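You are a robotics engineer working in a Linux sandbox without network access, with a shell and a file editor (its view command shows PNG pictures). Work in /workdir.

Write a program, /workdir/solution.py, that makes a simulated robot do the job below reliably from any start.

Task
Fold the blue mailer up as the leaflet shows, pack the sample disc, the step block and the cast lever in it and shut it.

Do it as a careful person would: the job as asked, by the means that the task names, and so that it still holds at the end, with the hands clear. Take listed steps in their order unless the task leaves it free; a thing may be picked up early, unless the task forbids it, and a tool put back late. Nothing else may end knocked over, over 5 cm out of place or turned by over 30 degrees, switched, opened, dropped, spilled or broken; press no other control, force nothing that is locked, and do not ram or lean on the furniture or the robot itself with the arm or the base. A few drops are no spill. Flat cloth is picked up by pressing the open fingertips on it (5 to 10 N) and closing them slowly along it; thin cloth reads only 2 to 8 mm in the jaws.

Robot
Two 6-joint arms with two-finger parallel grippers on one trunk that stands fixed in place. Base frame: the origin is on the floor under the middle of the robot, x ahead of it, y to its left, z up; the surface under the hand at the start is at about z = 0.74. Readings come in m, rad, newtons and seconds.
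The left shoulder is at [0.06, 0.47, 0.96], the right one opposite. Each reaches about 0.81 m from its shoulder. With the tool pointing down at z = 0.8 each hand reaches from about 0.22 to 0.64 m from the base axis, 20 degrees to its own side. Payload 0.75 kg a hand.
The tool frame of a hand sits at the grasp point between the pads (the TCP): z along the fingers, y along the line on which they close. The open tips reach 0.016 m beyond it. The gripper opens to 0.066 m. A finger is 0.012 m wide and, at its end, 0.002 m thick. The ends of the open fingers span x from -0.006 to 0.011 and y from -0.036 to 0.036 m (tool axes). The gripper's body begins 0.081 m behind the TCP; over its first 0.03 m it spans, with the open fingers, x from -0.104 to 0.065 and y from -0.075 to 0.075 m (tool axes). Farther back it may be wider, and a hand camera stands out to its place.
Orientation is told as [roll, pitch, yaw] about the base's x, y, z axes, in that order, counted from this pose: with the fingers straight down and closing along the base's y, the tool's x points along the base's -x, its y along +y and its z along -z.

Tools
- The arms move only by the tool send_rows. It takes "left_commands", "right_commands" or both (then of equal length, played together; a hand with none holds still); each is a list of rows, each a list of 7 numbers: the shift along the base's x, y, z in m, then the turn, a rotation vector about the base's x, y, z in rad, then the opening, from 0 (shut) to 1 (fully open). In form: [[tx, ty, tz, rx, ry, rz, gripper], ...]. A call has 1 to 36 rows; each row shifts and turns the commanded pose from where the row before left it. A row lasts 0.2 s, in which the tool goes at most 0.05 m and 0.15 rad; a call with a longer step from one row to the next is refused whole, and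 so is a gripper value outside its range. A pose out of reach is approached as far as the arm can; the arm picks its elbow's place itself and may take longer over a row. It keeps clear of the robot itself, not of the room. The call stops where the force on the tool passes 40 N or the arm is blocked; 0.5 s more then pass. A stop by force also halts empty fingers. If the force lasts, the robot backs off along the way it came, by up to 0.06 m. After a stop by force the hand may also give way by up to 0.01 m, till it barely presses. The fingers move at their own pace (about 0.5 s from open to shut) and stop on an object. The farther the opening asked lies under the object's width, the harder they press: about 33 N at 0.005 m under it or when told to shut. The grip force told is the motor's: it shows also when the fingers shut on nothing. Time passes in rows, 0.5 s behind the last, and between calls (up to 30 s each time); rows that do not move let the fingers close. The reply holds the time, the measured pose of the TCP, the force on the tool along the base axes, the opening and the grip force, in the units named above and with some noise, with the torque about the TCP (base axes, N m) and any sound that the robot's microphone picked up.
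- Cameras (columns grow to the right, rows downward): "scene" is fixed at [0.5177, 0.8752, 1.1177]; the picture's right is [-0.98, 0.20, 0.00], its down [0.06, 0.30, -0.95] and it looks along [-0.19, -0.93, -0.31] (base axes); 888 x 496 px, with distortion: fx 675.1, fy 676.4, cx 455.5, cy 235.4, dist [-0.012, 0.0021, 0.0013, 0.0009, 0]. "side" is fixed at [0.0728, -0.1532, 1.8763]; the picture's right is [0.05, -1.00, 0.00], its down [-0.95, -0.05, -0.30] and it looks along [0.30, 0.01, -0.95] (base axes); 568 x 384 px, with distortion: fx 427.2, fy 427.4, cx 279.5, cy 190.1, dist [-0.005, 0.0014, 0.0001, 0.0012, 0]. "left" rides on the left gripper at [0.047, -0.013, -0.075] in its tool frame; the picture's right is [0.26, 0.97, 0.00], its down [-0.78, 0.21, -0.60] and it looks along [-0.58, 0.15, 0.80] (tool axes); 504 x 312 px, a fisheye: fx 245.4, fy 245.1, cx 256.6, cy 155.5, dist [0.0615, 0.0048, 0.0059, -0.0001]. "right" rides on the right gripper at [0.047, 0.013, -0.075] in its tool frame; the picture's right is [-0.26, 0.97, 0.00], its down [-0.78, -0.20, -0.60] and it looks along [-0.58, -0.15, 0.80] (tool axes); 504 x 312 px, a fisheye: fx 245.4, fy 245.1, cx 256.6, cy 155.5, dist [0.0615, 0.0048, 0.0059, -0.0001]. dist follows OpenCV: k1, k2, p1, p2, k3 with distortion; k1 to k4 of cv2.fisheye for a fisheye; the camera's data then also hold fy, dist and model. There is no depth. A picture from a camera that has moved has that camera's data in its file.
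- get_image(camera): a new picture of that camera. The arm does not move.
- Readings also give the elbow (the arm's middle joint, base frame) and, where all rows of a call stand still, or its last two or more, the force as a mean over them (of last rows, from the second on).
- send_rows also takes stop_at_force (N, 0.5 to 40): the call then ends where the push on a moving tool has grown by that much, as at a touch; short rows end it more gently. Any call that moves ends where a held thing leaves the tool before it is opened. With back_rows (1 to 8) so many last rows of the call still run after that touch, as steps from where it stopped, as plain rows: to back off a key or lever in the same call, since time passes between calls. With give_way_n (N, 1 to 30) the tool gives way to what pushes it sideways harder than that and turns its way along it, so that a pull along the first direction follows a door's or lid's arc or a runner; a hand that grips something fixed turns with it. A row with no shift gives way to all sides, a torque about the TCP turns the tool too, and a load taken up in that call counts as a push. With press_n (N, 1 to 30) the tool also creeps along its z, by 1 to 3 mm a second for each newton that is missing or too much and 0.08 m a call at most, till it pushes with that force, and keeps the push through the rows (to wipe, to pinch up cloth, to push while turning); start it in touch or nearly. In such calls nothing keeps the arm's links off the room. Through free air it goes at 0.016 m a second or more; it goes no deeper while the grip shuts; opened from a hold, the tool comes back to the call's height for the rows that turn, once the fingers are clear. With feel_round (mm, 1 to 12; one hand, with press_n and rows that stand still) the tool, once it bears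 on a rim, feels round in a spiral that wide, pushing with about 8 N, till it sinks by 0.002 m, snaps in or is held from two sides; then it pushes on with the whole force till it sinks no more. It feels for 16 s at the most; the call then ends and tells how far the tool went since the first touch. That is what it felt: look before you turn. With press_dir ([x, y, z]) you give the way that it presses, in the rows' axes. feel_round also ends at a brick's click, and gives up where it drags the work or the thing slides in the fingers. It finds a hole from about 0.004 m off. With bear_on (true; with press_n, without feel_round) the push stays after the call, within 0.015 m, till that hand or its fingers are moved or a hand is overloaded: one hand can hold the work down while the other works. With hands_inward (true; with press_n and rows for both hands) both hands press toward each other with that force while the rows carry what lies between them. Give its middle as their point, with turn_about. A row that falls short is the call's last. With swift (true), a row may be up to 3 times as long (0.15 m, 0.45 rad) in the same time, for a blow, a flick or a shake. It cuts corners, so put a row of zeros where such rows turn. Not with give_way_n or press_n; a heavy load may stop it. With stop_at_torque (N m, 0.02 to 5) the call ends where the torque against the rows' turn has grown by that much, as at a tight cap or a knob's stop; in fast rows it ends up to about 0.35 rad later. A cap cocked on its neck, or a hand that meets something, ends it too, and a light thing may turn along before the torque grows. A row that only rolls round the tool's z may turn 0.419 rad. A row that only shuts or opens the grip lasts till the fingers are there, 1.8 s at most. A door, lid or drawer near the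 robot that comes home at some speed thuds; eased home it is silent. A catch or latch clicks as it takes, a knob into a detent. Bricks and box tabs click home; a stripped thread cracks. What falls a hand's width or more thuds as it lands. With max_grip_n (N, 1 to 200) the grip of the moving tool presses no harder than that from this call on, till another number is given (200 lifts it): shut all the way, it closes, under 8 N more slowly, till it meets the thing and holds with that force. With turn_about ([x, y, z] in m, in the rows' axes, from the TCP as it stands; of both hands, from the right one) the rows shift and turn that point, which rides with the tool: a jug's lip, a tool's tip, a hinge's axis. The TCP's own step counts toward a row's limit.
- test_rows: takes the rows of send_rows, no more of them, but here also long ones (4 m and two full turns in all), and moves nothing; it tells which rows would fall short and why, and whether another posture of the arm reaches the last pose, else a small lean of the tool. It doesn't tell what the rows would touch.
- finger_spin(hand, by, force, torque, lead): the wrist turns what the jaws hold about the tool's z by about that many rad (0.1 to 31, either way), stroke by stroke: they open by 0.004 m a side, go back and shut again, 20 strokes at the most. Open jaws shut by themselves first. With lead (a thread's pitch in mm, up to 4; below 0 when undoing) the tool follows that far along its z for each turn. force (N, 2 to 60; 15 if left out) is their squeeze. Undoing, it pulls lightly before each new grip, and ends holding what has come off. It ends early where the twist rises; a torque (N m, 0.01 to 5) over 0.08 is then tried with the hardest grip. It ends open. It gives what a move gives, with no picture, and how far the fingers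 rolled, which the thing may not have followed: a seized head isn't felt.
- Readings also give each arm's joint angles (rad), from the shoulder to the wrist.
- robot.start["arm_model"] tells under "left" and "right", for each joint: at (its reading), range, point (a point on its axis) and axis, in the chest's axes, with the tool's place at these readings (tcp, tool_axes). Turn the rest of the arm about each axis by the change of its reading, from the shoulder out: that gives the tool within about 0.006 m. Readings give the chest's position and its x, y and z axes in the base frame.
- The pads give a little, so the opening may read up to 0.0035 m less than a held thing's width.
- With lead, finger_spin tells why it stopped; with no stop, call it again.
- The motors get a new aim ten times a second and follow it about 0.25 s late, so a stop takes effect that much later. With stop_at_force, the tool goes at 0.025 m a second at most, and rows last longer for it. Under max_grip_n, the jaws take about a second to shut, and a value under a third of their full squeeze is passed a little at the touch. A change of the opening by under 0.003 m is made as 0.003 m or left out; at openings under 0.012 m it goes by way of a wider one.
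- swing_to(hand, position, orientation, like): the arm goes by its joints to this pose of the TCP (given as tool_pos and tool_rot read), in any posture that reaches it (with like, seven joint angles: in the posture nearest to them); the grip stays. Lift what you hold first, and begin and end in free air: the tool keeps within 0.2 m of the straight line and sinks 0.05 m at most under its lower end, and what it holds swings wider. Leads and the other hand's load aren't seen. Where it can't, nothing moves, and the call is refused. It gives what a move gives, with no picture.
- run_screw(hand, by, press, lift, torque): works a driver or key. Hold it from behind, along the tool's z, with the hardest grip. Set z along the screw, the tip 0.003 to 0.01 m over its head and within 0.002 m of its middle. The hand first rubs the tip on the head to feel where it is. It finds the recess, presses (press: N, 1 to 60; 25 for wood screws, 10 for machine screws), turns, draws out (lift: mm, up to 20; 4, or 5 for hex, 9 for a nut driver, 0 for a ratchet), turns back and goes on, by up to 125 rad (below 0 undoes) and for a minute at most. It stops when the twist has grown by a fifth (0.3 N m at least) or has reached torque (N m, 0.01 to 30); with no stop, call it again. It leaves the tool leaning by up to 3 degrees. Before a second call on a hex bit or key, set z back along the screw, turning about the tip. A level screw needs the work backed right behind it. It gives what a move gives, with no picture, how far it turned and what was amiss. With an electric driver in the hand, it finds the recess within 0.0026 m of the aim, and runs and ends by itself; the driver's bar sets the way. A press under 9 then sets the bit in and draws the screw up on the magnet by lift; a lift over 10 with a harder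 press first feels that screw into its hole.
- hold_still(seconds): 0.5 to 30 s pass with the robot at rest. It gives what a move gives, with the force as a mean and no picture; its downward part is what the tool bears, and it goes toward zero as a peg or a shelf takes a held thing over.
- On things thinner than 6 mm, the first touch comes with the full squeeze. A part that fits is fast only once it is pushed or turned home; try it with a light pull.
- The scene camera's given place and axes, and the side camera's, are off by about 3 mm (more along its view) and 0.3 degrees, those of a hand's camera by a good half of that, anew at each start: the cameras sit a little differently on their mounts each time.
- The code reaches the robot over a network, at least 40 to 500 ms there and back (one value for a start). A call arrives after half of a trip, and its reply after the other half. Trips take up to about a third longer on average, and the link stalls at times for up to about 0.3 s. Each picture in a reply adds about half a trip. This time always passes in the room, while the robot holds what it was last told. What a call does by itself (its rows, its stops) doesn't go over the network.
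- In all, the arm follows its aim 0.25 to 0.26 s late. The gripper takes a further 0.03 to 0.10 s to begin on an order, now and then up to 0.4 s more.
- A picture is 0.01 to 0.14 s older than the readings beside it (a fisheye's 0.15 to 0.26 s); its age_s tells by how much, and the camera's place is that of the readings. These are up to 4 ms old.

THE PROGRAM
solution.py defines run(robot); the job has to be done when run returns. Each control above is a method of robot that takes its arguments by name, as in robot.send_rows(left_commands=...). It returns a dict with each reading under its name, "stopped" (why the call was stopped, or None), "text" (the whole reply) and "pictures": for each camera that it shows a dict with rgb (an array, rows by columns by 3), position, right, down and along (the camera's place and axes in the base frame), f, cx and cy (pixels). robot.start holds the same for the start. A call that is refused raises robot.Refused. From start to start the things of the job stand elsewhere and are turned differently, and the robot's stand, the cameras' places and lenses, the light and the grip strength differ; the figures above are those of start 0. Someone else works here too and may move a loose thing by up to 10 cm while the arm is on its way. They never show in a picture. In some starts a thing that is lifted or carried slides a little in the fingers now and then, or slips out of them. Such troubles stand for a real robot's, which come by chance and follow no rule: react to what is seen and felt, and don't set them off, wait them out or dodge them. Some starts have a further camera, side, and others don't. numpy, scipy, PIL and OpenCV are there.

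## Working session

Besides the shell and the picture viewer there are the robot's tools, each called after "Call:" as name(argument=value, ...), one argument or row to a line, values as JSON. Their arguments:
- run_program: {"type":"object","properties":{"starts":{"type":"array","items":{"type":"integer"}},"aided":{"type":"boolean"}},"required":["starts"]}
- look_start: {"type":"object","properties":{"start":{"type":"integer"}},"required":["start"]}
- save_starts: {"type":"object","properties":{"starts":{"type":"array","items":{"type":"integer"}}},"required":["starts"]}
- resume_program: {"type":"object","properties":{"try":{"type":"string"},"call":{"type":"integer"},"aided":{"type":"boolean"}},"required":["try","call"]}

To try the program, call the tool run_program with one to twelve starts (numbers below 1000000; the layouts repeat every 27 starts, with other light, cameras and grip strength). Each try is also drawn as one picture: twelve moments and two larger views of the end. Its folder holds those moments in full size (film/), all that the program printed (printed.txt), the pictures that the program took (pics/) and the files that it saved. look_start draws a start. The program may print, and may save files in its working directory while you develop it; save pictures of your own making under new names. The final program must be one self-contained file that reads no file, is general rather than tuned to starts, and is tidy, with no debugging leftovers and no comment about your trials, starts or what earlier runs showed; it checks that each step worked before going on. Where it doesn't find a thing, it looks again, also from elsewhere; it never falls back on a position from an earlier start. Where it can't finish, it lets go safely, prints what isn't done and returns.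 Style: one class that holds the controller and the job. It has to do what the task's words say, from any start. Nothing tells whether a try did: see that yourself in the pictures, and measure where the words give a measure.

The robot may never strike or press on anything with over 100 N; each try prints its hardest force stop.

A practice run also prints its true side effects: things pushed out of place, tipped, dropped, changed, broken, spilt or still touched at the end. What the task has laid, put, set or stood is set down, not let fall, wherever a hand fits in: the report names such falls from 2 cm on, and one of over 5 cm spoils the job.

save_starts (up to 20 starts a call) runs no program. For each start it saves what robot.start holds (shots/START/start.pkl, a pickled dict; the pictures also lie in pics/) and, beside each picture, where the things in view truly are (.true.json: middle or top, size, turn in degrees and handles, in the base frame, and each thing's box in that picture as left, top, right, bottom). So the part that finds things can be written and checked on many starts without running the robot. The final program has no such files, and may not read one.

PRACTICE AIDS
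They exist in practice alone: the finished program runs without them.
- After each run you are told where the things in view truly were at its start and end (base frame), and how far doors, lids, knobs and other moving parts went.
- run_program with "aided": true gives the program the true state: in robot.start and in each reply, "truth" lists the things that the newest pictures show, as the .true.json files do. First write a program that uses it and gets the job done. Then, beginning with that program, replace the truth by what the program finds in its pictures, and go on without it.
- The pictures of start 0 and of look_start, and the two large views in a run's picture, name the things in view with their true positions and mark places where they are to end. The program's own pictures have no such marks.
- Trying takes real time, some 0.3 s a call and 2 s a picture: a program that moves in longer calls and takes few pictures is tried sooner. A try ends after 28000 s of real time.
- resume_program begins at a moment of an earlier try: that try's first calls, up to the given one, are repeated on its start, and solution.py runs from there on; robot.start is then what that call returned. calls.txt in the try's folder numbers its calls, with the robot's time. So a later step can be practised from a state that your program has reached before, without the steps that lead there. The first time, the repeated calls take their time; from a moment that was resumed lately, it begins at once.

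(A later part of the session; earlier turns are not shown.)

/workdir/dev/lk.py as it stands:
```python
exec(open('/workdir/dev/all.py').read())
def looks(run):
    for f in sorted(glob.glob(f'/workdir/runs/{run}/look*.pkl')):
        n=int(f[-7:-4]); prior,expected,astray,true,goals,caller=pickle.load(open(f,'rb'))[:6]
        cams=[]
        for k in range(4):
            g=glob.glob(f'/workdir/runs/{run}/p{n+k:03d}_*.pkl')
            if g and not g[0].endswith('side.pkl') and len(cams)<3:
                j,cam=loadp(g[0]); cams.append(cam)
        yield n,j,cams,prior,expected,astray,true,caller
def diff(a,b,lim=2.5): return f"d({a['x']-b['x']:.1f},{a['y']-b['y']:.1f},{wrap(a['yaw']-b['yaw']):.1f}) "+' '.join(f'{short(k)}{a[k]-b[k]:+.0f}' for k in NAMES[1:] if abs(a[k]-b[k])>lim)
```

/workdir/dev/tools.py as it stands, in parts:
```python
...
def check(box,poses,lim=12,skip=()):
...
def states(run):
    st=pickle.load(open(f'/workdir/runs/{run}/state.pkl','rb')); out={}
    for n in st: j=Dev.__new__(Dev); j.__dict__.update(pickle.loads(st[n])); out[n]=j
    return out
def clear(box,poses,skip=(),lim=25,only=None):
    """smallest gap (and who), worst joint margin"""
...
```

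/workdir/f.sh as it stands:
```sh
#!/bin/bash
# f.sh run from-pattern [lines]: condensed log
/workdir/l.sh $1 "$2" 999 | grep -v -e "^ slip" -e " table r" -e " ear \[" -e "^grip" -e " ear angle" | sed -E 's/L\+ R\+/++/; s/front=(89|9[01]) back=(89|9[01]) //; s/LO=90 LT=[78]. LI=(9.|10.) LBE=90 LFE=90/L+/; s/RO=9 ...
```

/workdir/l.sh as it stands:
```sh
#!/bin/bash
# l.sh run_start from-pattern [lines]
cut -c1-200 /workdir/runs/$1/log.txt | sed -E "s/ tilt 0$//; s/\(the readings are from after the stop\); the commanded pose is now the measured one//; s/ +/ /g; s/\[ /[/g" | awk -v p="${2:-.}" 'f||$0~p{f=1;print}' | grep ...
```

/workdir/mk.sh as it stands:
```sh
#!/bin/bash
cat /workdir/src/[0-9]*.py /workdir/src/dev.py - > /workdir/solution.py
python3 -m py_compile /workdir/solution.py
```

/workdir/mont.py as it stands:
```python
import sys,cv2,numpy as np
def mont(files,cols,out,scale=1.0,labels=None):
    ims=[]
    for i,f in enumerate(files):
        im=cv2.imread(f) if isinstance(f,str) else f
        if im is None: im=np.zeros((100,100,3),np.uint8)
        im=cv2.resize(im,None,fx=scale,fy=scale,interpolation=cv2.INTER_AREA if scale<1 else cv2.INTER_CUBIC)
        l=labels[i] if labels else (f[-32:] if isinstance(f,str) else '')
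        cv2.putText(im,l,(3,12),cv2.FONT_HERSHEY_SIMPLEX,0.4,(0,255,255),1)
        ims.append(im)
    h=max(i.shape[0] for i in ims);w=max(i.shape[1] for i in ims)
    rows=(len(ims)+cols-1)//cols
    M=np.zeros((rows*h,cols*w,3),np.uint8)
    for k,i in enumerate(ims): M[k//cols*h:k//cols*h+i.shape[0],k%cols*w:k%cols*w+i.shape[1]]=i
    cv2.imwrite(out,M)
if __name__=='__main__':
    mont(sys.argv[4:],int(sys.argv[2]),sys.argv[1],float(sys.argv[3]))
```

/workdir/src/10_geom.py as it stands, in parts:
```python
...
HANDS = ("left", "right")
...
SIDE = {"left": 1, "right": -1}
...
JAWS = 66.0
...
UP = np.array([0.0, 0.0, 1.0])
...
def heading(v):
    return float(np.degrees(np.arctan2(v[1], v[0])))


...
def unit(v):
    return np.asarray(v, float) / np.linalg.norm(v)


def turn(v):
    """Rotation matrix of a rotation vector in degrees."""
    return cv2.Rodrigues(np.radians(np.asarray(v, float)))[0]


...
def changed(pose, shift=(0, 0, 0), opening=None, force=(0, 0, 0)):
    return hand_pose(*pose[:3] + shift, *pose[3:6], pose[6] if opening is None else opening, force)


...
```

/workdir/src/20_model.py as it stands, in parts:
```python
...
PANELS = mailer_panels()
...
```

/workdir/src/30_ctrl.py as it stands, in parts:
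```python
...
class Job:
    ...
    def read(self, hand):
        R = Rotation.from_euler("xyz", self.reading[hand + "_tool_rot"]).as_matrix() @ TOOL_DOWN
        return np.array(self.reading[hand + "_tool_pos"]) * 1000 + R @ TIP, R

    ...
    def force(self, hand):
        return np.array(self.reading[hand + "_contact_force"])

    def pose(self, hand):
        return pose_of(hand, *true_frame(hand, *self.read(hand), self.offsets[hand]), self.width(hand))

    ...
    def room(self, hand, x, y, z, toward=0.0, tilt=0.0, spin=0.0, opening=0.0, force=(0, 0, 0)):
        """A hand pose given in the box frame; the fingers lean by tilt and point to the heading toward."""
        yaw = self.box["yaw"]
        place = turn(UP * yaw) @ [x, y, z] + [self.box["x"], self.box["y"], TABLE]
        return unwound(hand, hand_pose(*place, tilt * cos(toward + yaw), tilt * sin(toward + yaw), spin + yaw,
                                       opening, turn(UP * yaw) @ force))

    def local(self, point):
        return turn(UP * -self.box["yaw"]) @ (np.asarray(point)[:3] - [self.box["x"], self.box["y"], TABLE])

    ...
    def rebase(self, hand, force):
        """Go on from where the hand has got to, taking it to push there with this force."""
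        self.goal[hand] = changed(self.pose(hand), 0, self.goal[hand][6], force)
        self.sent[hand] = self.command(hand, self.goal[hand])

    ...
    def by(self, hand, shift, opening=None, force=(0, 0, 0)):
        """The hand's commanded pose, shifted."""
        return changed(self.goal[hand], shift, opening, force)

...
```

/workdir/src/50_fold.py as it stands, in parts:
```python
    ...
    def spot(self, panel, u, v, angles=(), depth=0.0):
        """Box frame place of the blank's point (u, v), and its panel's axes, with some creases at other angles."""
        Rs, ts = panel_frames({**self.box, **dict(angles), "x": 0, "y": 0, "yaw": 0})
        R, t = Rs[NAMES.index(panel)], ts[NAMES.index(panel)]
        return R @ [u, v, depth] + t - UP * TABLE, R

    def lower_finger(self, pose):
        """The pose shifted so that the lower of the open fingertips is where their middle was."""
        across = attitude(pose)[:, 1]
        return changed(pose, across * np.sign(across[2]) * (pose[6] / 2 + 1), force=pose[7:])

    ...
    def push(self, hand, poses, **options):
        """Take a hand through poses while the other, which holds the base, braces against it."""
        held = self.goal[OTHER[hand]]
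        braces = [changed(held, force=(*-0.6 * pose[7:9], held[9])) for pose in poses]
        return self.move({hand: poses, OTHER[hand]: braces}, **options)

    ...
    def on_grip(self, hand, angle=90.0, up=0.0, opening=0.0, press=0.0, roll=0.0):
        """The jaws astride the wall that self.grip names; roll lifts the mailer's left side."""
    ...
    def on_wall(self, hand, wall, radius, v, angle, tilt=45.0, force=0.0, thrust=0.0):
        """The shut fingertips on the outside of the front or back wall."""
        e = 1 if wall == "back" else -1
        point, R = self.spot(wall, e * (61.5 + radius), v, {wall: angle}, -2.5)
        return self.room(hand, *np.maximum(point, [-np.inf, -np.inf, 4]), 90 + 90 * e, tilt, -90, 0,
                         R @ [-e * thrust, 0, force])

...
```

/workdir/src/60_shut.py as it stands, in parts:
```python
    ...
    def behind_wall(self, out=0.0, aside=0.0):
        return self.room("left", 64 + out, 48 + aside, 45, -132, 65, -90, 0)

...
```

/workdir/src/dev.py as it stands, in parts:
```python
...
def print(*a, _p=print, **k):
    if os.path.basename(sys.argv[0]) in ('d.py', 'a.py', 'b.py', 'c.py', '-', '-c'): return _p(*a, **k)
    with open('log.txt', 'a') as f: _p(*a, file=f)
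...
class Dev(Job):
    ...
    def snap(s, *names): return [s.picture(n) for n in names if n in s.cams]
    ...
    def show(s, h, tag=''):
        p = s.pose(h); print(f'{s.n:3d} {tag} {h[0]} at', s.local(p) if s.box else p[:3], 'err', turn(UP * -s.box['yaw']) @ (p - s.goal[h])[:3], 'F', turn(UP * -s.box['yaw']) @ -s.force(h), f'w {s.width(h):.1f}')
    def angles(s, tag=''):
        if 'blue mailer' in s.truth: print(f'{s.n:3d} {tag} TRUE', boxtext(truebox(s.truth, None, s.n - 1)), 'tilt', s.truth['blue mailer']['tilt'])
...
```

```bash
cd /workdir; ./f.sh 082_start20 "MARK clearing" 42 170; echo; ./f.sh 082_start6 "MARK back broken" 14 170
```

```text
==== MARK clearing the table 127 t 203.6
128 look (324,52,-2.8) [865 0.95 x1] d(-0.7,1.4,0.2) 
136 l at [-27.9 144. 2.1] err [1.2 -0.1 1.1] F [-5.3 0.4 -4.6] w 0.0
136 r at [105.5 -40.1 2.7] err [1.2 -2.4 1.7] F [4. 7.4 -12.7] w 0.0
141 look (329,75,55.0) [696 0.95 x1] d(0.4,2.3,-0.0) 
149 l at [101.3 1. 1.6] err [-5.7 0. 0.6] F [-1.6 -3.4 -10.1] w 0.0
149 r at [-38.3 -179.9 2.6] err [-4.1 -5.1 1.6] F [7.4 -3.9 -9.9] w 0.0
154 look (371,38,81.2) [718 0.95 x1] d(0.0,1.6,0.2) 
166 look (372,36,81.3) [477 0.94 x1] d(0.1,1.8,0.3) 
175 slid r at [-100.3 46.5 20.6] err [-0.3 6. 0.2] F [6.4 4.3 -7.2] w 66.0
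 # 176 ['stopped in row 6 (left hand): the force on the tool passed its limit at 40 N ']
raising the front wall: stopped in row 6 (left hand): the force on the tool passed its limit at 40 N 
==== TROUBLE 176
184 look (373,42,80.5) [723 0.95 x1] d(0.3,2.4,0.5) 
190 look (373,42,80.5) [718 0.95 x1] d(0.3,2.4,0.5) 
201 look (375,40,80.6) [474 0.94 x1] d(-0.8,1.9,0.6) 
211 slid r at [-100.1 42.3 20.7] err [0.6 2.2 0. ] F [10.9 3.2 -9.2] w 66.0
212 lift r at [-53.8 46.8 80.2] err [14.8 4.5 8.4] F [2.6 -1. -0.5] w 66.0
212 TRUE (380,43,80.0) front=17
212 l at [22.3 26. 1.9] err [1.8 -3.3 -0.5] F [-5.9 -1.5 -12.4] w 0.0
217 look (379,45,80.0) front=18 [462 0.94 x1] d(0.1,1.6,0.0) 
 # 223 ['stopped in row 12 (left hand): the force on the tool passed its limit at 40 N ']
raising the front wall: stopped in row 12 (left hand): the force on the tool passed its limit at 40 N 
==== TROUBLE 223
231 look (385,74,78.2) front=75 LFE=4 RFE=22 [624 0.86 x1] d(-0.1,1.7,0.2) LFE=-4
244 look (386,72,78.3) front=69 LFE=5 RFE=22 [405 0.86 x1] d(0.1,1.8,0.3) front=76 LFE=-4 RFE=-4
252 r at [-13.2 30.6 19.6] err [-1.3 0.6 -9.9] F [0.6 0.6 -13.1] w 0.0
252 l at [22. 28.7 2.1] err [-0. -1.8 -0.2] F [-1.6 -1. -13.8] w 0.0
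254 max TRUE (388,73,78.0) front=160 LFE=-73 RFE=-73
261 look (388,75,78.5) front=97 LFE=-43 RFE=-44 [804 0.93 x1] d(-0.2,1.9,0.5) 
==== MARK raising the front wall 263 t 415.3
 # 264 ['right hand out of reach, approached as far as the arm can: row 15 (row 15: the arm is stretched; short by 0.009 m and 0.017 rad)']
 # 267 ['right hand out of reach, approached as far as the arm can: row 1 (row 1: the arm is stretched; short by 0.01 m and 0.0 rad)']
271 wall held r at [-55.3 20.5 48.8] err [0.7 0.5 1.2] F [-4.2 1.7 -5.6] w 2.0
279 look (382,46,85.0) front=92 LFE=-40 RFE=-40 [800 0.95 x1] d(-0.5,1.7,-0.0) 
292 wall held r at [-59.7 39.7 49.1] err [0.4 -0.3 1.3] F [1.2 -1.4 -2.4] w 1.8
311 look (383,45,84.6) front=94 back=7 LFE=-39 RFE=-40 [220 0.85 x1] d(-0.2,1.5,0.6) 
314 pass 1 TRUE (384,45,84.0) front=92 back=90 lid=8 LFE=-37 RFE=-37 RW=8
319 look (384,46,84.0) front=93 back=36 LFE=-39 RFE=-39 [367 0.90 x1] d(0.1,0.8,0.0) 
==== MARK back broken 321 t 506.1
328 look (383,42,83.9) front=76 back=34 LFE=-32 RFE=-36 [293 0.84 x1] d(0.3,0.5,-0.1) 
332 l at [62.5 0.6 62.7] err [0.6 0.6 1.3] F [-3.8 -0.7 -2.9] w 0.0

==== MARK back broken 240 t 434.7
248 look (378,43,78.6) front=76 back=34 LFE=-35 RFE=-38 [293 0.84 x1] d(2.4,2.8,0.6) front=81
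252 l at [62.7 2.9 60.5] err [0.8 2.9 -0.9] F [-1.6 -0. -1.6] w 0.0
252 r at [1.1 -2.5 7.1] err [0.8 -0.6 -0.4] F [4.3 -2.4 -16.2] w 0.0
253 upright TRUE (376,40,78.0) front=81 back=92 LFE=-34 RFE=-36
 # 254 ['stopped in row 9 (right hand): the force on the tool passed its limit at 40 N ']
raising the back wall: stopped in row 9 (right hand): the force on the tool passed its limit at 40 N 
==== TROUBLE 254
262 look (360,-20,80.3) front=77 back=65 lid=-14 LBE=2 LFE=-35 RFE=-38 [586 0.85 x1] d(2.5,1.5,0.3) front=83
274 wall held r at [-72.3 21. 48.1] err [-0.5 1. 1.3] F [2.4 -0.8 -4.3] w 2.1
283 look (381,42,84.4) front=94 back=62 lid=-16 LBE=1 LFE=-36 RFE=-39 [671 0.87 x1] d(2.9,1.4,0.4) 
295 look (381,40,84.2) front=92 back=54 lid=-16 LBE=2 LFE=-38 RFE=-41 [321 0.74 x1] d(2.1,-2.3,0.2) back=61
==== MARK back broken 297 t 530.2
303 look (382,34,84.1) front=74 back=59 lid=-15 LBE=2 LFE=-30 RBE=-1 RFE=-32 [399 0.90 x1] d(2.9,-3.1,0.1) 
```

```bash
cd /workdir; cat dev/all.py; grep -n "^def \|^class " dev/tools.py dev/chk.py dev/*.py 2>/dev/null | sort -u | grep -v "lib.py\|model.py" | head -40
```

```text
import glob,sys
exec(''.join(open(f).read() for f in sorted(glob.glob('/workdir/src/[0-9]*.py'))+['/workdir/src/dev.py','/workdir/dev/tools.py']))
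dev/avg.py:6:def view(c,m):
dev/avg.py:9:def blue(im): return cv2.GaussianBlur(((im[...,2]-im[...,0])/(im.sum(-1)+30)).astype(np.float32),(0,0),3)
dev/ed.py:1:def sub(p,a,b,n=1):
dev/ed.py:3:def between(p,a,b,new):
dev/ev.py:12:def surveyed(run):
dev/ev.py:17:def evaluate(run,only=None,verbose=True):
dev/ev.py:3:class Off(Job):
dev/lk.py:11:def diff(a,b,lim=2.5): return f"d({a['x']-b['x']:.1f},{a['y']-b['y']:.1f},{wrap(a['yaw']-b['yaw']):.1f}) "+' '.join(f'{short(k)}{a[k]-b[k]:+.0f}' for k in NAMES[1:] if abs(a[k]-b[k])>lim)
dev/lk.py:2:def looks(run):
dev/tools.py:102:class Dry(Dev):
dev/tools.py:10:def overlay(box,cam,scale=2):
dev/tools.py:132:class Probe(Dry):
dev/tools.py:15:def joints(h,pose):
dev/tools.py:18:def pieces(h,pose):
dev/tools.py:30:def solids(box):
dev/tools.py:36:def gap(A,B):
dev/tools.py:45:def check(box,poses,lim=12,skip=()):
dev/tools.py:4:def loadp(f):
dev/tools.py:58:def draw(box,poses,az=200,el=30,centre=None,scale=1.,size=(420,520)):
dev/tools.py:70:def job(x,y,yaw,**ang):
dev/tools.py:72:def qof(h,p,R):
dev/tools.py:75:def states(run):
dev/tools.py:79:def clear(box,poses,skip=(),lim=25,only=None):
dev/tools.py:92:def gaps(box,poses,only,lim=15):
```

```bash
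cd /workdir; sed -n 15,150p dev/tools.py | cut -c1-260
```

```text
def joints(h,pose):
    R=attitude(pose); A=joint_axes(h,pose[:3],R); S,E,W=A[0][1],A[2][1],A[3][1]; n,f,m,z=A[1][0],A[3][0],A[4][0],A[5][0]
    return dict(reach=np.linalg.norm(W-S),upper=np.degrees(np.arccos((E-S)[2]/306)),r1=np.degrees(np.arctan2(np.cross(n,m)@f,n@m)),pitch=np.degrees(np.arccos(f@z)),r2=np.degrees(np.arctan2(np.cross(m,R[:,1])@z,m@R[:,1])))
def pieces(h,pose):
    def bx(x0,x1,y0,y1,z0,z1): return np.array([(x,y,z) for x in(x0,x1) for y in(y0,y1) for z in(z0,z1)],float)
    G={}; a=pose[6]/2
    for s in(1,-1):
        G['f%+d'%s]=np.array([(x,s*(a+y),z) for z,xs,ys in((16,(-1,10),(0,1.5)),(-30,(-20,22),(2,21)),(-50,(-26,27),(3,26)),(-76,(-20,20),(5,25))) for x in xs for y in ys],float)
    c=-13*SIDE[h]
    G.update(rail=bx(-30,20,-76,76,-101,-77),motor=bx(-40,14,-30,30,-135,-100),wrist=bx(-25,25,-35,35,-225,-135),d405=bx(-106,-40,-24,24,-132,-90),fish=bx(20,62,c-11,c+11,-100,-74))
    R=attitude(pose); G={k:(v-TIP)@R.T+pose[:3] for k,v in G.items()}
    A=joint_axes(h,pose[:3],R)
    for k,(p,q) in dict(fore=(A[2][1],A[3][1]),upper=(A[0][1],A[2][1])).items():
        u=unit(q-p); v=unit(np.cross(u,A[1][0])); G[k]=np.array([e+28*i*v+28*j*A[1][0] for e in(p,q) for i in(1,-1) for j in(1,-1)])
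    return G
def solids(box):
    Rs,ts=panel_frames(box)
    return {n:np.concatenate([np.c_[p.corners,np.full(len(p.corners),z)] for z in(HALF,-HALF)])@R.T+t for (n,p),R,t in zip(PANELS.items(),Rs,ts)}
PLAT=np.array([(x,y,z) for x in(-300,180) for y in(-650,650) for z in(770,830)],float)
TAB=np.array([(x,y,z) for x in(100,900) for y in(-650,650) for z in(700,740)],float)
from scipy.optimize import nnls
def gap(A,B):
    c=A.mean(0); M=(A[:,None]-B[None]).reshape(-1,3)
    if len(M)>400: 
        from scipy.spatial import ConvexHull
        M=M[ConvexHull(M).vertices]
    w,_=nnls(np.r_[M.T,np.full((1,len(M)),1e4)],[0,0,0,1e4],maxiter=2000); d=np.linalg.norm(w@M)
    if d>.05: return d
    from scipy.spatial import ConvexHull
    return ConvexHull(M).equations[:,3].max()
def check(box,poses,lim=12,skip=()):
    S=solids(box) if box else {}; S.update(plat=PLAT,table=TAB); G={h:pieces(h,p) for h,p in poses.items()}; out=[]
    def near(A,B): return (np.maximum(A.min(0)-B.max(0),B.min(0)-A.max(0))<lim).all()
    for h in G:
        j=joints(h,poses[h]); out.append(f"[{h[0]} R{j['reach']:.0f} u{j['upper']:.0f} r{j['r1']:.0f} p{j['pitch']:.0f} r{j['r2']:.0f}]")
        others=dict(S)
        if h=='left' and 'right' in G: others.update({'R.'+k:v for k,v in G['right'].items()})
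        for k,A in G[h].items():
            for n,B in others.items():
                if n in skip or (k=='upper' and n=='plat') or not near(A,B): continue
                g=gap(A,B)
                if g<lim: out.append(f'{k}/{short(n)}:{g:.0f}')
    return ' '.join(out)
def draw(box,poses,az=200,el=30,centre=None,scale=1.,size=(420,520)):
    from scipy.spatial import ConvexHull
    v=-np.array([cos(el)*cos(az),cos(el)*sin(az),sin(el)]); r=unit(np.cross(v,UP)); d=np.cross(v,r); c=np.array([box['x'],box['y'],820]) if centre is None else centre
    items=[(V,(200,130,60)) for V in solids(box).values()]+[(V,(90,90,90) if h=='left' else (70,110,70)) for h,p in poses.items() for V in pieces(h,p).values()]+[(PLAT,(50,50,50))]
    H,W=size; Z=np.full(size,1e9); im=np.full((H,W,3),(150,190,215),np.uint8); yy,xx=np.mgrid[:H,:W]
    for V,col in items:
        Q=np.c_[(V-c)@r*scale+W/2,(V-c)@d*scale+H/2,(V-c)@v]; hull=ConvexHull(Q)
        for s,e in zip(hull.simplices,hull.equations):
            if e[2]>-1e-3: continue
            m=np.zeros(size,np.uint8); cv2.fillConvexPoly(m,np.round(Q[s,:2]*16).astype(np.int32),1,shift=4); z=np.clip(-(e[0]*xx+e[1]*yy+e[3])/e[2],Q[s,2].min(),Q[s,2].max())
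            k=(m>0)&(z<Z); Z[k]=z[k]; im[k]=np.clip(np.array(col)*(.55+.6*abs(e[:3]@unit([.4,.6,.7]))),0,255)
    return im
def job(x,y,yaw,**ang):
    j=Dev.__new__(Dev); j.box=dict.fromkeys(NAMES[1:],0.); j.box.update(x=x,y=y,yaw=yaw); m={short(k):k for k in NAMES}; j.box.update({m[k]:v for k,v in ang.items()}); return j
def qof(h,p,R):
    A=joint_axes(h,p,R); S,E,W=A[0][1],A[2][1],A[3][1]; n,f,m,z=A[1][0],A[3][0],A[4][0],A[5][0]; u=np.degrees(np.arccos((E-S)[2]/306))*np.sign((E-S)[:2]@(W-S)[:2])
    return np.array([heading(W-S),u,-np.degrees(np.arcsin(f[2]))-u,np.degrees(np.arctan2(np.cross(n,m)@f,n@m)),np.degrees(np.arccos(f@z)),np.degrees(np.arctan2(np.cross(m,R[:,1])@z,m@R[:,1]))])
def states(run):
    st=pickle.load(open(f'/workdir/runs/{run}/state.pkl','rb')); out={}
    for n in st: j=Dev.__new__(Dev); j.__dict__.update(pickle.loads(st[n])); out[n]=j
    return out
def clear(box,poses,skip=(),lim=25,only=None):
    """smallest gap (and who), worst joint margin"""
    S=solids(box) if box else {}; S.update(plat=PLAT,table=TAB); G={h:pieces(h,p) for h,p in poses.items()}; best=(lim,''); jm=(99,'')
    for h in G:
        if only and h!=only: continue
        j=joints(h,poses[h]); jm=min(jm,((606-j['reach'])/3,h[0]+'R'),(81-j['upper'],h[0]+'u'),(j['pitch']-20,h[0]+'p'),(175-abs(j['r2']),h[0]+'r2'),(170-abs(j['r1']),h[0]+'r1'))
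        others=dict(S)
        if OTHER[h] in G: others.update({'O.'+k:v for k,v in G[OTHER[h]].items()})
        for k,A in G[h].items():
            for n,B in others.items():
                if (k[:2] in('f+','f-') and n in skip) or (k=='upper' and n=='plat') or not (np.maximum(A.min(0)-B.max(0),B.min(0)-A.max(0))<best[0]).all(): continue
                best=min(best,(gap(A,B),f'{k}/{short(n)}'))
    return best,jm
def gaps(box,poses,only,lim=15):
    S=solids(box) if box else {}; S.update(plat=PLAT,table=TAB); G={h:pieces(h,p) for h,p in poses.items()}; out={}
    others=dict(S)
    if OTHER[only] in G: others.update({'O.'+k:v for k,v in G[OTHER[only]].items()})
    for k,A in G[only].items():
        for n,B in others.items():
            if (k=='upper' and n=='plat') or not (np.maximum(A.min(0)-B.max(0),B.min(0)-A.max(0))<lim).all(): continue
            g=gap(A,B)
            if g<lim: out[('f' if k[:2] in('f+','f-') else k)+'/'+short(n)]=min(g,out.get(('f' if k[:2] in('f+','f-') else k)+'/'+short(n),99))
    return out
class Dry(Dev):
    """runs steps without a robot and reports clearances; self.hook(j,hand,pose) may update the box"""
    def __init__(s,x,y,yaw,**ang):
        s.box=job(x,y,yaw,**ang).box; s.goal={h:s.home(h) for h in HANDS}; s.n=0; s.truth={}; s.hook=None; s.lim=15; s.parts={}
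    def move(s,paths,**o):
        for k in range(max(map(len,paths.values()))):
            tg={h:np.array(p[min(k,len(p)-1)],float) for h,p in paths.items()}; st=dict(s.goal)
            n=max(1,int(max(np.linalg.norm((tg[h]-st[h])[:3])/15+np.linalg.norm((tg[h]-st[h])[3:6])/10 for h in tg)))
            for h in tg:
                if np.abs(tg[h]-st[h])[:7].max()<.5: continue
                worst={}; J=[]
                for i in range(1,n+1):
                    P={**st,**{g:st[g]+(tg[g]-st[g])*i/n for g in tg}}
                    if s.hook: s.hook(s,h,P[h])
                    for kk,g in gaps(s.box,P,h,s.lim).items(): worst[kk]=min(g,worst.get(kk,99))
                    q=joints(h,P[h]); J.append([q['reach'],q['upper'],abs(q['r1']),-q['pitch'],abs(q['r2'])])
                J=np.max(J,0); bad=''.join(f' !{a}{abs(v):.0f}' for a,v,l in zip(('R','u','r1:','p','r2:'),J,(598,78,165,-24,168)) if v>l)
                print(h[0],np.round(s.local(tg[h])).astype(int),bad,' '.join(f'{a}:{g:.0f}' for a,g in worst.items()))
            s.goal.update(tg)
        return True
    def settle(s,*a,**k): pass
    def land(s,*a,**k): return True
    def call(s,*a,**k): return {}
    def show(s,*a): pass
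    def snap(s,*a): pass
    def angles(s,*a): pass
    def look(s,*a,**k): pass
    def restart(s,*a): pass
    def pose(s,h): return s.goal[h]
    def width(s,h): return 2.0
class Probe(Dry):
    """silent: worst joint margin and hand-hand / platform gap over the key poses"""
    def __init__(s,*a,**k): Dry.__init__(s,*a,**k); s.jm=(99,''); s.cl=(30,''); s.tag=''
    def move(s,paths,**o):
        for k in range(max(map(len,paths.values()))):
            old=dict(s.goal); s.goal.update({h:np.array(p[min(k,len(p)-1)],float) for h,p in paths.items()})
            for h in paths:
                j=joints(h,s.goal[h]); t=s.tag+h[0]
                s.jm=min(s.jm,((606-j['reach'])/3,t+'R'),(81-j['upper'],t+'u'),(j['pitch']-20,t+'p'),(178-abs(j['r2']),t+'r2'),(170-abs(j['r1']),t+'r1'))
                for kk,g in gaps(None,s.goal,h,s.cl[0]).items():
                    if 'table' not in kk: s.cl=min(s.cl,(g,t+':'+kk))
        return True
    def text(s): return 'joint %.0f %s  gap %.0f %s'%(*s.jm,*s.cl)
```

```bash
cd /workdir; cat > /tmp/a.py <<'EOF'
exec(open('/workdir/dev/ev.py').read())
j=Dry(345,15,-15,front=90,back=88,lid=-17,LBE=93,LFE=94,RBE=-42,RFE=-30); j.grip=("front",-63,(0,22),90); hold=j.on_grip('right')
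res=[]
for y,z in ((60,45),(75,45),(75,30),(75,58)):
  for toward in range(-140,-99,8):
    for tilt in (45,55,65,72):
        for spin in range(-180,180,30):
            p=j.room('left',63,y,z,toward,tilt,spin); c,jm=clear(j.box,{'left':p,'right':hold},skip=('back',),lim=30,only='left')
            res.append((min(c[0],jm[0]*2),y,z,toward,tilt,spin,round(c[0]),c[1],round(jm[0]),jm[1]))
for r in sorted(res,reverse=True)[:14]: print(r[1:])
print(check(j.box,{'left':j.behind_wall()},30))
EOF
python3 /tmp/a.py
```

```text
(75, 58, -124, 65, 90, -2, 'f+1/LBE', -1, 'lu')
(75, 30, -124, 55, 60, -3, 'f+1/LBE', 1, 'lu')
(75, 30, -116, 65, -90, -3, 'f-1/LBE', 3, 'lu')
(75, 30, -116, 72, -90, -3, 'f-1/LBE', -2, 'lu')
(75, 45, -116, 72, -90, -3, 'f-1/LBE', 1, 'lu')
(75, 30, -124, 55, 90, -3, 'rail/LW', 2, 'lu')
(75, 45, -116, 72, -120, -4, 'f-1/LBE', 1, 'lu')
(75, 45, -124, 65, -180, -4, 'f-1/LBE', -2, 'lr2')
(75, 30, -108, 72, -90, -5, 'f-1/LBE', 4, 'lu')
(75, 45, -116, 65, 0, -5, 'f+1/LBE', 4, 'lu')
(75, 58, -124, 65, -180, -5, 'f+1/LW', -2, 'lr2')
(75, 45, -124, 65, 90, -5, 'd405/table', -2, 'lu')
(75, 58, -116, 72, 0, -5, 'f+1/LBE', 1, 'lu')
(75, 45, -108, 72, -90, -5, 'f-1/LBE', 7, 'lu')
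[l R620 u98 r-60 p109 r66] f+1/back:-2 f+1/lid:16 f+1/LBE:22 f+1/LW:29 f-1/back:-3 f-1/lid:7 f-1/LBE:6 f-1/LW:8 rail/lid:15 rail/LW:-21 rail/table:27 fish/LW:24
```

```bash
cd /workdir; grep -n "^ *\(17[0-6]\|21[89]\|22[0-3]\) \|# 176\|# 223" runs/082_start20/log.txt | cut -c1-260; sed -n 214,224p runs/082_start20/calls.txt | tr '\n' ' '; cat > /tmp/a.py <<'EOF'
exec(open('/workdir/dev/ev.py').read())
for run,ns in (('082_start20',(174,175,176,222,223)),('082_start6',(252,254)),('081_start1',(303,304))):
    S=states(run)
    for n in ns:
        j=S[n]; o=''
        for h in HANDS:
            p=j.pose(h); o+=f" {h[0]} {j.local(p)} F {j.force(h)} T {np.array(j.reading[h+'_ft_torque'])*10} q {np.degrees(j.reading[h+'_joint angles'])[[1,3,4,5]].round(0)}"
        print(run,n,re.sub(' +',' ',o))
EOF
python3 /tmp/a.py; grep -B3 "# 304" runs/081_start1/log.txt | cut -c1-200
```

```text
29:174 table r at [-108.    23.7   20.4] err [0. 0. 0.] F [ 4.9 -3.  -6.9] w 66.0
30:175 slid r at [-100.3   46.5   20.6] err [-0.3  6.   0.2] F [ 6.4  4.3 -7.2] w 66.0
32:   # 176 ['stopped in row 6 (left hand): the force on the tool passed its limit at 40 N (the readings are from after the stop); the commanded pose is now the measured one']
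45:   # 223 ['stopped in row 12 (left hand): the force on the tool passed its limit at 40 N (the readings are from after the stop); the commanded pose is now the measured one']
214 324.4 s send_rows 215 329.1 s send_rows 216 330.0 s send_rows 217 330.3 s get_image 218 330.6 s get_image 219 331.0 s get_image 220 336.9 s send_rows 221 337.8 s send_rows 222 339.2 s send_rows 223 342.6 s send_rows 224 344.6 s send_rows 082_start20 174  l [20.4 28.1 2.1] F [-1.6 3. 14.4] T [-1. 0.7 -0.2] q [ 39. 103. 67. 31.] r [-108. 23.7 20.4] F [-3.7 -4.4 6.9] T [-2.8 1.2 0. ] q [ 32. 114. 76. 19.]
082_start20 175  l [21.5 27.5 2.3] F [-3.2 4.4 15.3] T [-0.2 1.2 0.2] q [ 39. 103. 66. 31.] r [-100.3 46.5 20.6] F [ 3.3 -7. 7.2] T [-3.9 0.8 0.9] q [ 31. 115. 78. 17.]
082_start20 176  l [17.8 26.8 5.9] F [ 0.2 -0.7 0.1] T [ 0. 0.6 -0.2] q [ 39. 103. 66. 31.] r [-97.7 40.4 23.2] F [ 1.3 1.8 -0.9] T [-0.1 0.4 0.3] q [ 31. 114. 79. 17.]
082_start20 222  l [16.5 29.2 1.9] F [ 0. 0.5 14.4] T [-1. 0.7 -0.4] q [ 39. 103. 65. 32.] r [-121.4 30.2 2.9] F [-2.1 -1.3 1.2] T [1. 0.4 0.3] q [ 36. 119. 116. 26.]
082_start20 223  l [14.6 29.3 5.4] F [-1. 0.1 1.3] T [-0.1 0.8 -0.6] q [ 39. 103. 65. 32.] r [-20.4 28.6 33.1] F [2. 1.5 2.6] T [-0.1 0.3 0.8] q [40. 92. 44. 21.]
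082_start6 252  l [62.7 2.9 60.5] F [0.3 1.6 1.6] T [-0.5 0.3 -0.7] q [ 35. 103. 68. 47.] r [ 1.1 -2.5 7.1] F [-3.2 -3.7 16.2] T [ 0.3 -0.6 -0.1] q [47. 84. 41. 22.]
082_start6 254  l [22.7 3.7 36.1] F [-1. 1.9 6.5] T [ 0.1 -0.3 -0.4] q [38. 94. 48. 41.] r [-0. -5.6 7.3] F [-1.5 -2.9 2. ] T [ 2.9 -0.6 -0.9] q [47. 84. 41. 22.]
081_start1 303  l [ 80.2 221.3 112.2] F [-2.6 1.1 0.5] T [ 0. -1. 0.1] q [39. 80. 41. 76.] r [-61.1 -61.5 47.1] F [-0.8 -1.2 11.2] T [-0.1 0. -0.2] q [31. 98. 5. 35.]
081_start1 304  l [119.7 126.7 3.6] F [0.2 0. 0.2] T [-0.4 -0.6 0.7] q [62. 62. 51. 72.] r [-61.2 -61.8 47.2] F [ 0. -0.8 1.3] T [ 2.4 -1.3 -0.1] q [31. 98. 5. 36.]
300 look (345,14,-15.1) front=89 back=90 lid=-20 LBE=-44 LFE=94 RBE=-45 RFE=-31 [556 0.91 x1] d(-0.9,-3.9,-0.1) 
   ear [ 1  1  1  1  1  1  1  1  1  2 11 16 15 11  4  3  2  1  1  1]
   ear angle 96.0
   # 304 ['stopped in row 13 (left hand): the force on the tool passed its limit at 40 N (the readings are from after the stop); the commanded pose is now the measured one']
```

```bash
cd /workdir; ./mk.sh <<'EOF'
def run(robot):
    j=Dev(robot,('082_start20',222))
    at = lambda angle, tilt, force: j.on_wall('right', 'front', 57, 30, angle, tilt, force, 0.35 * force)
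    poses=[at(a, 45, 3) for a in np.linspace(j.box['front'], 120, 5)] + [at(135, 38, 5), at(148, 35, 8)]
    try:
        j.push('right',poses,speed=70)
    except Trouble as t: print(t)
    j.show('left'); j.show('right'); j.snap('scene'); j.angles()
EOF
```

```text
(no output)
```

Call:
resume_program(
  try="082_start20",
  call=222,
  aided=true,
)

```text
start 20: the program ran to its end; ended at 343 s after 2 calls; force stops 1, the hardest at 40 N; side effects: labbox is still touched; labbox front is still touched; picture: runs/083_start20/film.png
truly, at the start (base frame, m): blue mailer middle [0.325, 0.051, 0.741], turned -93.0 degrees; sample disc middle [0.596, 0.25, 0.748], turned -76.0 degrees; blue mailer inside top [0.329, 0.051, 0.743], turned -93.0 degrees; step block middle [0.46, 0.274, 0.748], turned 102.0 degrees; cast lever middle [0.391, -0.224, 0.748], turned -147.0 degrees; blue mailer left inner wall middle [0.335, 0.259, 0.741], turned to 0.0 degrees (shut 90.0, open 0.0); blue mailer left wall top middle [0.333, 0.221, 0.741], turned to 0.0 degrees (shut 90.0, open 0.0); blue mailer left back ear middle [0.425, 0.168, 0.741], turned to 0.0 degrees (shut 90.0, open 0.0); blue mailer left outer wall middle [0.331, 0.184, 0.741], turned to 0.0 degrees (shut 90.0, open 0.0); blue mailer left lid wing middle [0.521, 0.154, 0.741], turned to 0.0 degrees (shut 90.0, open 0.0); blue mailer right outer wall middle [0.318, -0.082, 0.741], turned to 0.0 degrees (shut 90.0, open 0.0); blue mailer right front ear middle [0.224, -0.067, 0.741], turned to -0.0 degrees (shut 90.0, open 0.0); blue mailer right wall top middle [0.316, -0.12, 0.741], turned to 0.0 degrees (shut 90.0, open 0.0); blue mailer right inner wall middle [0.314, -0.157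, 0.741], turned to 0.0 degrees (shut 90.0, open 0.0); blue mailer left front ear middle [0.236, 0.178, 0.741], turned to -0.0 degrees (shut 90.0, open 0.0); blue mailer right back ear middle [0.413, -0.076, 0.741], turned to 0.0 degrees (shut 90.0, open 0.0)
truly, at the end (base frame, m): blue mailer middle [0.38, 0.044, 0.741], turned -10.0 degrees; sample disc middle [0.333, 0.437, 0.748], turned 83.0 degrees; blue mailer inside top [0.381, 0.048, 0.743], turned -10.0 degrees; step block middle [0.43, 0.436, 0.748], turned 1.0 degrees; cast lever middle [0.429, -0.441, 0.748], turned -178.0 degrees; blue mailer front wall middle [0.374, 0.012, 0.76], turned to 148.1 degrees (shut 90.0, open 0.0); blue mailer back wall middle [0.397, 0.139, 0.741], turned to 0.0 degrees (shut 90.0, open 0.0); blue mailer left front ear middle [0.256, 0.025, 0.771], turned to -29.7 degrees (shut 90.0, open 0.0); blue mailer left outer wall middle [0.249, 0.067, 0.742], turned to 0.2 degrees (shut 90.0, open 0.0); blue mailer left back ear middle [0.276, 0.159, 0.742], turned to 0.4 degrees (shut 90.0, open 0.0); blue mailer right front ear middle [0.49, -0.016, 0.771], turned to -29.7 degrees (shut 90.0, open 0.0); blue mailer left wall top middle [0.212, 0.074, 0.742], turned to -0.0 degrees (shut 90.0, open 0.0); blue mailer right outer wall middle [0.511, 0.021, 0.742], turned to 0.2 degrees (shut 90.0, open 0.0); blue mailer right back ear middle [0.517, 0.116, 0.742], turned to 0.2 degrees (shut 90.0, open 0.0); blue mailer lid middle [0.413, 0.232, 0.742], turned to -0.0 degrees (shut 90.0, open 0.0); blue mailer left inner wall middle [0.175, 0.08, 0.742], turned to 0.0 degrees (shut 90.0, open 0.0)
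truly, parts that move: blue mailer left inner wall turns from 90 (shut) to 0 (open) degrees: 0 at the start, 0 to 0 on the way, 0 at the end; blue mailer left wall top turns from 90 (shut) to 0 (open) degrees: 0 at the start, 0 to 0 on the way, -0 at the end; blue mailer left back ear turns from 90 (shut) to 0 (open) degrees: 0 at the start, 0 to 0.4 on the way, 0.4 at the end; blue mailer left outer wall turns from 90 (shut) to 0 (open) degrees: 0 at the start, 0 to 0.2 on the way, 0.2 at the end; blue mailer left lid wing turns from 90 (shut) to 0 (open) degrees: 0 at the start, 0 to 0.2 on the way, 0.2 at the end; blue mailer right outer wall turns from 90 (shut) to 0 (open) degrees: 0 at the start, 0 to 0.3 on the way, 0.2 at the end; blue mailer right front ear turns from 90 (shut) to 0 (open) degrees: -0 at the start, -29.7 to 0.3 on the way, -29.7 at the end; blue mailer right wall top turns from 90 (shut) to 0 (open) degrees: 0 at the start, 0 to 0.3 on the way, 0.3 at the end
```

```bash
cd /workdir; cat $(ls -d runs/083*)/log.txt | cut -c1-200
```

```text
resumed; hands differ by [-0.1  0.   0.3] [ 0.1  0.1 -0.2]
223  l at [17.1 29.   1.9] err [ 2.2 -3.6 -0.5] F [ -3.9  -1.9 -15.9] w 0.0
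223  r at [-19.8  28.6  29.6] err [-5.4 -1.4 -4.2] F [ 14.1  -3.3 -18.7] w 0.0
224  TRUE (380,44,80.0) front=148 LFE=-28 RFE=-28 tilt 0
```

```bash
cd /workdir; cat > /tmp/v.py <<'EOF'
def run(robot):
    j=self=Dev(robot,('082_start20',175))
    hand,panel,u,v,spin,bends,thrust="right", "front", -130.7, 25, -90, {"front": 54}, 10
    out = np.cross(UP, PANELS[panel].axis); first = next(iter(bends))
    crease = self.spot(first, *np.where(out[:2], PANELS[first].point[:2], (u, v)))[0]
    def at(share, beyond=0.0, force=0.0):
        point = self.spot(panel, *(u, v) + out[:2] * beyond, {name: share * a for name, a in bends.items()})[0]
        along = unit(crease - point)
        lift = min(1.0, 0.3 + 3 * share) * 300 / np.linalg.norm(crease - point)
        force = force * along + (force > 0) * lift * np.cross(along, PANELS[panel].axis)
        return self.lower_finger(self.room(hand, *point, heading(-out), 35 - 8 * share, spin, JAWS, force))
    inward = turn(UP * self.box["yaw"]) @ -out
    way = unit(np.cross(UP, self.goal[hand][:3] - [60, 470 * SIDE[hand], 0])); way *= np.sign(way @ inward)
    self.rebase(hand, way * 7 - UP * 7)
    slip = self.goal[hand][:3] - at(0)[:3]
    poses = [self.by(hand, 0, force=inward * thrust - UP * 5)]
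    poses += [changed(pose, slip, force=pose[7:]) for pose in (at(share, -1, thrust) for share in np.linspace(0, 1, 12) ** 1.3)]
    try:
        VARIANT
    except Trouble as t: print(t)
    j.show('left'); j.show('right'); j.snap('scene'); j.angles()
EOF
sed 's/VARIANT/for p in poses[:7]: j.push(hand,[p],speed=100); j.show("left"); j.show("right"); j.snap("scene"); j.angles()/' /tmp/v.py | ./mk.sh
```

```text
(no output)
```

Call:
resume_program(
  try="082_start20",
  call=175,
  aided=true,
)

```text
start 20: the program ran to its end; ended at 284 s after 15 calls; force stops 0; side effects: labbox is still touched; labbox front is still touched; picture: runs/084_start20/film.png
truly, at the start (base frame, m): blue mailer middle [0.325, 0.051, 0.741], turned -93.0 degrees; sample disc middle [0.596, 0.25, 0.748], turned -76.0 degrees; blue mailer inside top [0.329, 0.051, 0.743], turned -93.0 degrees; step block middle [0.46, 0.274, 0.748], turned 102.0 degrees; cast lever middle [0.391, -0.224, 0.748], turned -147.0 degrees; blue mailer left inner wall middle [0.335, 0.259, 0.741], turned to 0.0 degrees (shut 90.0, open 0.0); blue mailer left wall top middle [0.333, 0.221, 0.741], turned to 0.0 degrees (shut 90.0, open 0.0); blue mailer left back ear middle [0.425, 0.168, 0.741], turned to 0.0 degrees (shut 90.0, open 0.0); blue mailer left outer wall middle [0.331, 0.184, 0.741], turned to 0.0 degrees (shut 90.0, open 0.0); blue mailer left lid wing middle [0.521, 0.154, 0.741], turned to 0.0 degrees (shut 90.0, open 0.0); blue mailer right outer wall middle [0.318, -0.082, 0.741], turned to 0.0 degrees (shut 90.0, open 0.0); blue mailer right front ear middle [0.224, -0.067, 0.741], turned to -0.0 degrees (shut 90.0, open 0.0); blue mailer right wall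 top middle [0.316, -0.12, 0.741], turned to 0.0 degrees (shut 90.0, open 0.0); blue mailer right inner wall middle [0.314, -0.157, 0.741], turned to 0.0 degrees (shut 90.0, open 0.0); blue mailer left front ear middle [0.236, 0.178, 0.741], turned to -0.0 degrees (shut 90.0, open 0.0); blue mailer right back ear middle [0.413, -0.076, 0.741], turned to 0.0 degrees (shut 90.0, open 0.0)
truly, at the end (base frame, m): blue mailer middle [0.377, 0.041, 0.741], turned -9.0 degrees; sample disc middle [0.333, 0.437, 0.748], turned 83.0 degrees; blue mailer inside top [0.378, 0.045, 0.743], turned -9.0 degrees; step block middle [0.43, 0.436, 0.748], turned 1.0 degrees; cast lever middle [0.429, -0.441, 0.748], turned -178.0 degrees; blue mailer front wall middle [0.362, -0.052, 0.752], turned to 18.4 degrees (shut 90.0, open 0.0); blue mailer back wall middle [0.393, 0.136, 0.741], turned to 0.0 degrees (shut 90.0, open 0.0); blue mailer left front ear middle [0.241, -0.031, 0.752], turned to 0.1 degrees (shut 90.0, open 0.0); blue mailer left outer wall middle [0.246, 0.063, 0.742], turned to 0.6 degrees (shut 90.0, open 0.0); blue mailer left back ear middle [0.272, 0.154, 0.742], turned to 0.2 degrees (shut 90.0, open 0.0); blue mailer left wall top middle [0.209, 0.069, 0.742], turned to -0.0 degrees (shut 90.0, open 0.0); blue mailer right outer wall middle [0.508, 0.019, 0.741], turned to 0.0 degrees (shut 90.0, open 0.0); blue mailer right back ear middle [0.514, 0.114, 0.742], turned to 0.1 degrees (shut 90.0, open 0.0); blue mailer right front ear middle [0.483, -0.071, 0.752], turned to 0.1 degrees (shut 90.0, open 0.0); blue mailer lid middle [0.408, 0.229, 0.742], turned to -0.0 degrees (shut 90.0, open 0.0); blue mailer left inner wall middle [0.172, 0.075,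 0.743], turned to -0.0 degrees (shut 90.0, open 0.0)
truly, parts that move: blue mailer left inner wall turns from 90 (shut) to 0 (open) degrees: 0 at the start, 0 to 0 on the way, -0 at the end; blue mailer left wall top turns from 90 (shut) to 0 (open) degrees: 0 at the start, 0 to 0 on the way, -0 at the end; blue mailer left back ear turns from 90 (shut) to 0 (open) degrees: 0 at the start, 0 to 0.2 on the way, 0.2 at the end; blue mailer left outer wall turns from 90 (shut) to 0 (open) degrees: 0 at the start, 0 to 0.6 on the way, 0.6 at the end; blue mailer left lid wing turns from 90 (shut) to 0 (open) degrees: 0 at the start, 0 to 0.1 on the way, 0.1 at the end; blue mailer right outer wall turns from 90 (shut) to 0 (open) degrees: 0 at the start, 0 to 0.2 on the way, 0 at the end; blue mailer right front ear turns from 90 (shut) to 0 (open) degrees: -0 at the start, -0 to 0.1 on the way, 0.1 at the end; blue mailer right wall top turns from 90 (shut) to 0 (open) degrees: 0 at the start, 0 to 0.3 on the way, 0.3 at the end
```

```bash
cd /workdir; cat $(ls -d runs/084*)/log.txt | cut -c1-200
```

```text
resumed; hands differ by [ 0.1 -0.  -0. ] [ 0.2 -0.1 -0.2]
176  l at [21.4 27.   2.3] err [ 0.2 -1.8  0. ] F [ -9.8  -5.9 -15.7] w 0.0
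176  r at [-99.6  44.9  21. ] err [ 0.7 -1.4  0.6] F [12.3  0.5 -1.1] w 66.0
177  TRUE (374,36,81.0)  tilt 0
178  l at [21.9 26.3  2.2] err [ 0.7 -2.6 -0. ] F [-11.6  -3.9 -19.5] w 0.0
178  r at [-97.8  38.3  23.6] err [ 1.5 -8.   3.2] F [17.3 -2.3 -1.3] w 66.0
179  TRUE (375,38,81.0)  tilt 0
180  l at [22.5 25.2  2.4] err [ 1.4 -3.7  0.1] F [-11.   -1.4 -13.5] w 0.0
180  r at [-94.8  36.9  25.8] err [ 4.4 -9.4  2.8] F [14.  -2.3 -0.3] w 66.0
181  TRUE (377,41,81.0) front=3 tilt 0
182  l at [22.5 25.   2.3] err [ 1.3 -3.9  0.1] F [ -9.8  -2.5 -14.4] w 0.0
182  r at [-93.6  36.3  27.9] err [  5.1 -10.1   0.9] F [11.4  0.6  3.3] w 66.0
183  TRUE (377,41,81.0) front=6 tilt 0
184  l at [22.4 25.   2.3] err [ 1.3 -3.9  0.1] F [ -8.5  -0.5 -13.5] w 0.0
184  r at [-92.8  36.2  32.4] err [  5.  -10.1   1. ] F [11.6  0.2  3.3] w 66.0
185  TRUE (377,41,81.0) front=9 tilt 0
186  l at [22.3 24.9  2.3] err [ 1.2 -4.   0. ] F [ -9.   -2.2 -13.8] w 0.0
186  r at [-91.3  36.3  37.6] err [  5.1 -10.1   1.3] F [11.1 -0.3  2.9] w 66.0
187  TRUE (377,41,81.0) front=14 tilt 0
188  l at [22.2 24.9  2.3] err [ 1.1 -4.   0. ] F [-10.5  -3.1 -13.5] w 0.0
188  r at [-89.4  36.   42.3] err [  5.1 -10.3   0.7] F [13.1 -0.   1.7] w 66.0
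189  TRUE (377,41,81.0) front=18 tilt 0
189  l at [22.2 24.9  2.3] err [ 1.1 -4.   0. ] F [-10.5  -3.1 -13.5] w 0.0
189  r at [-89.4  36.   42.3] err [  5.1 -10.3   0.7] F [13.1 -0.   1.7] w 66.0
190  TRUE (377,41,81.0) front=18 tilt 0
```

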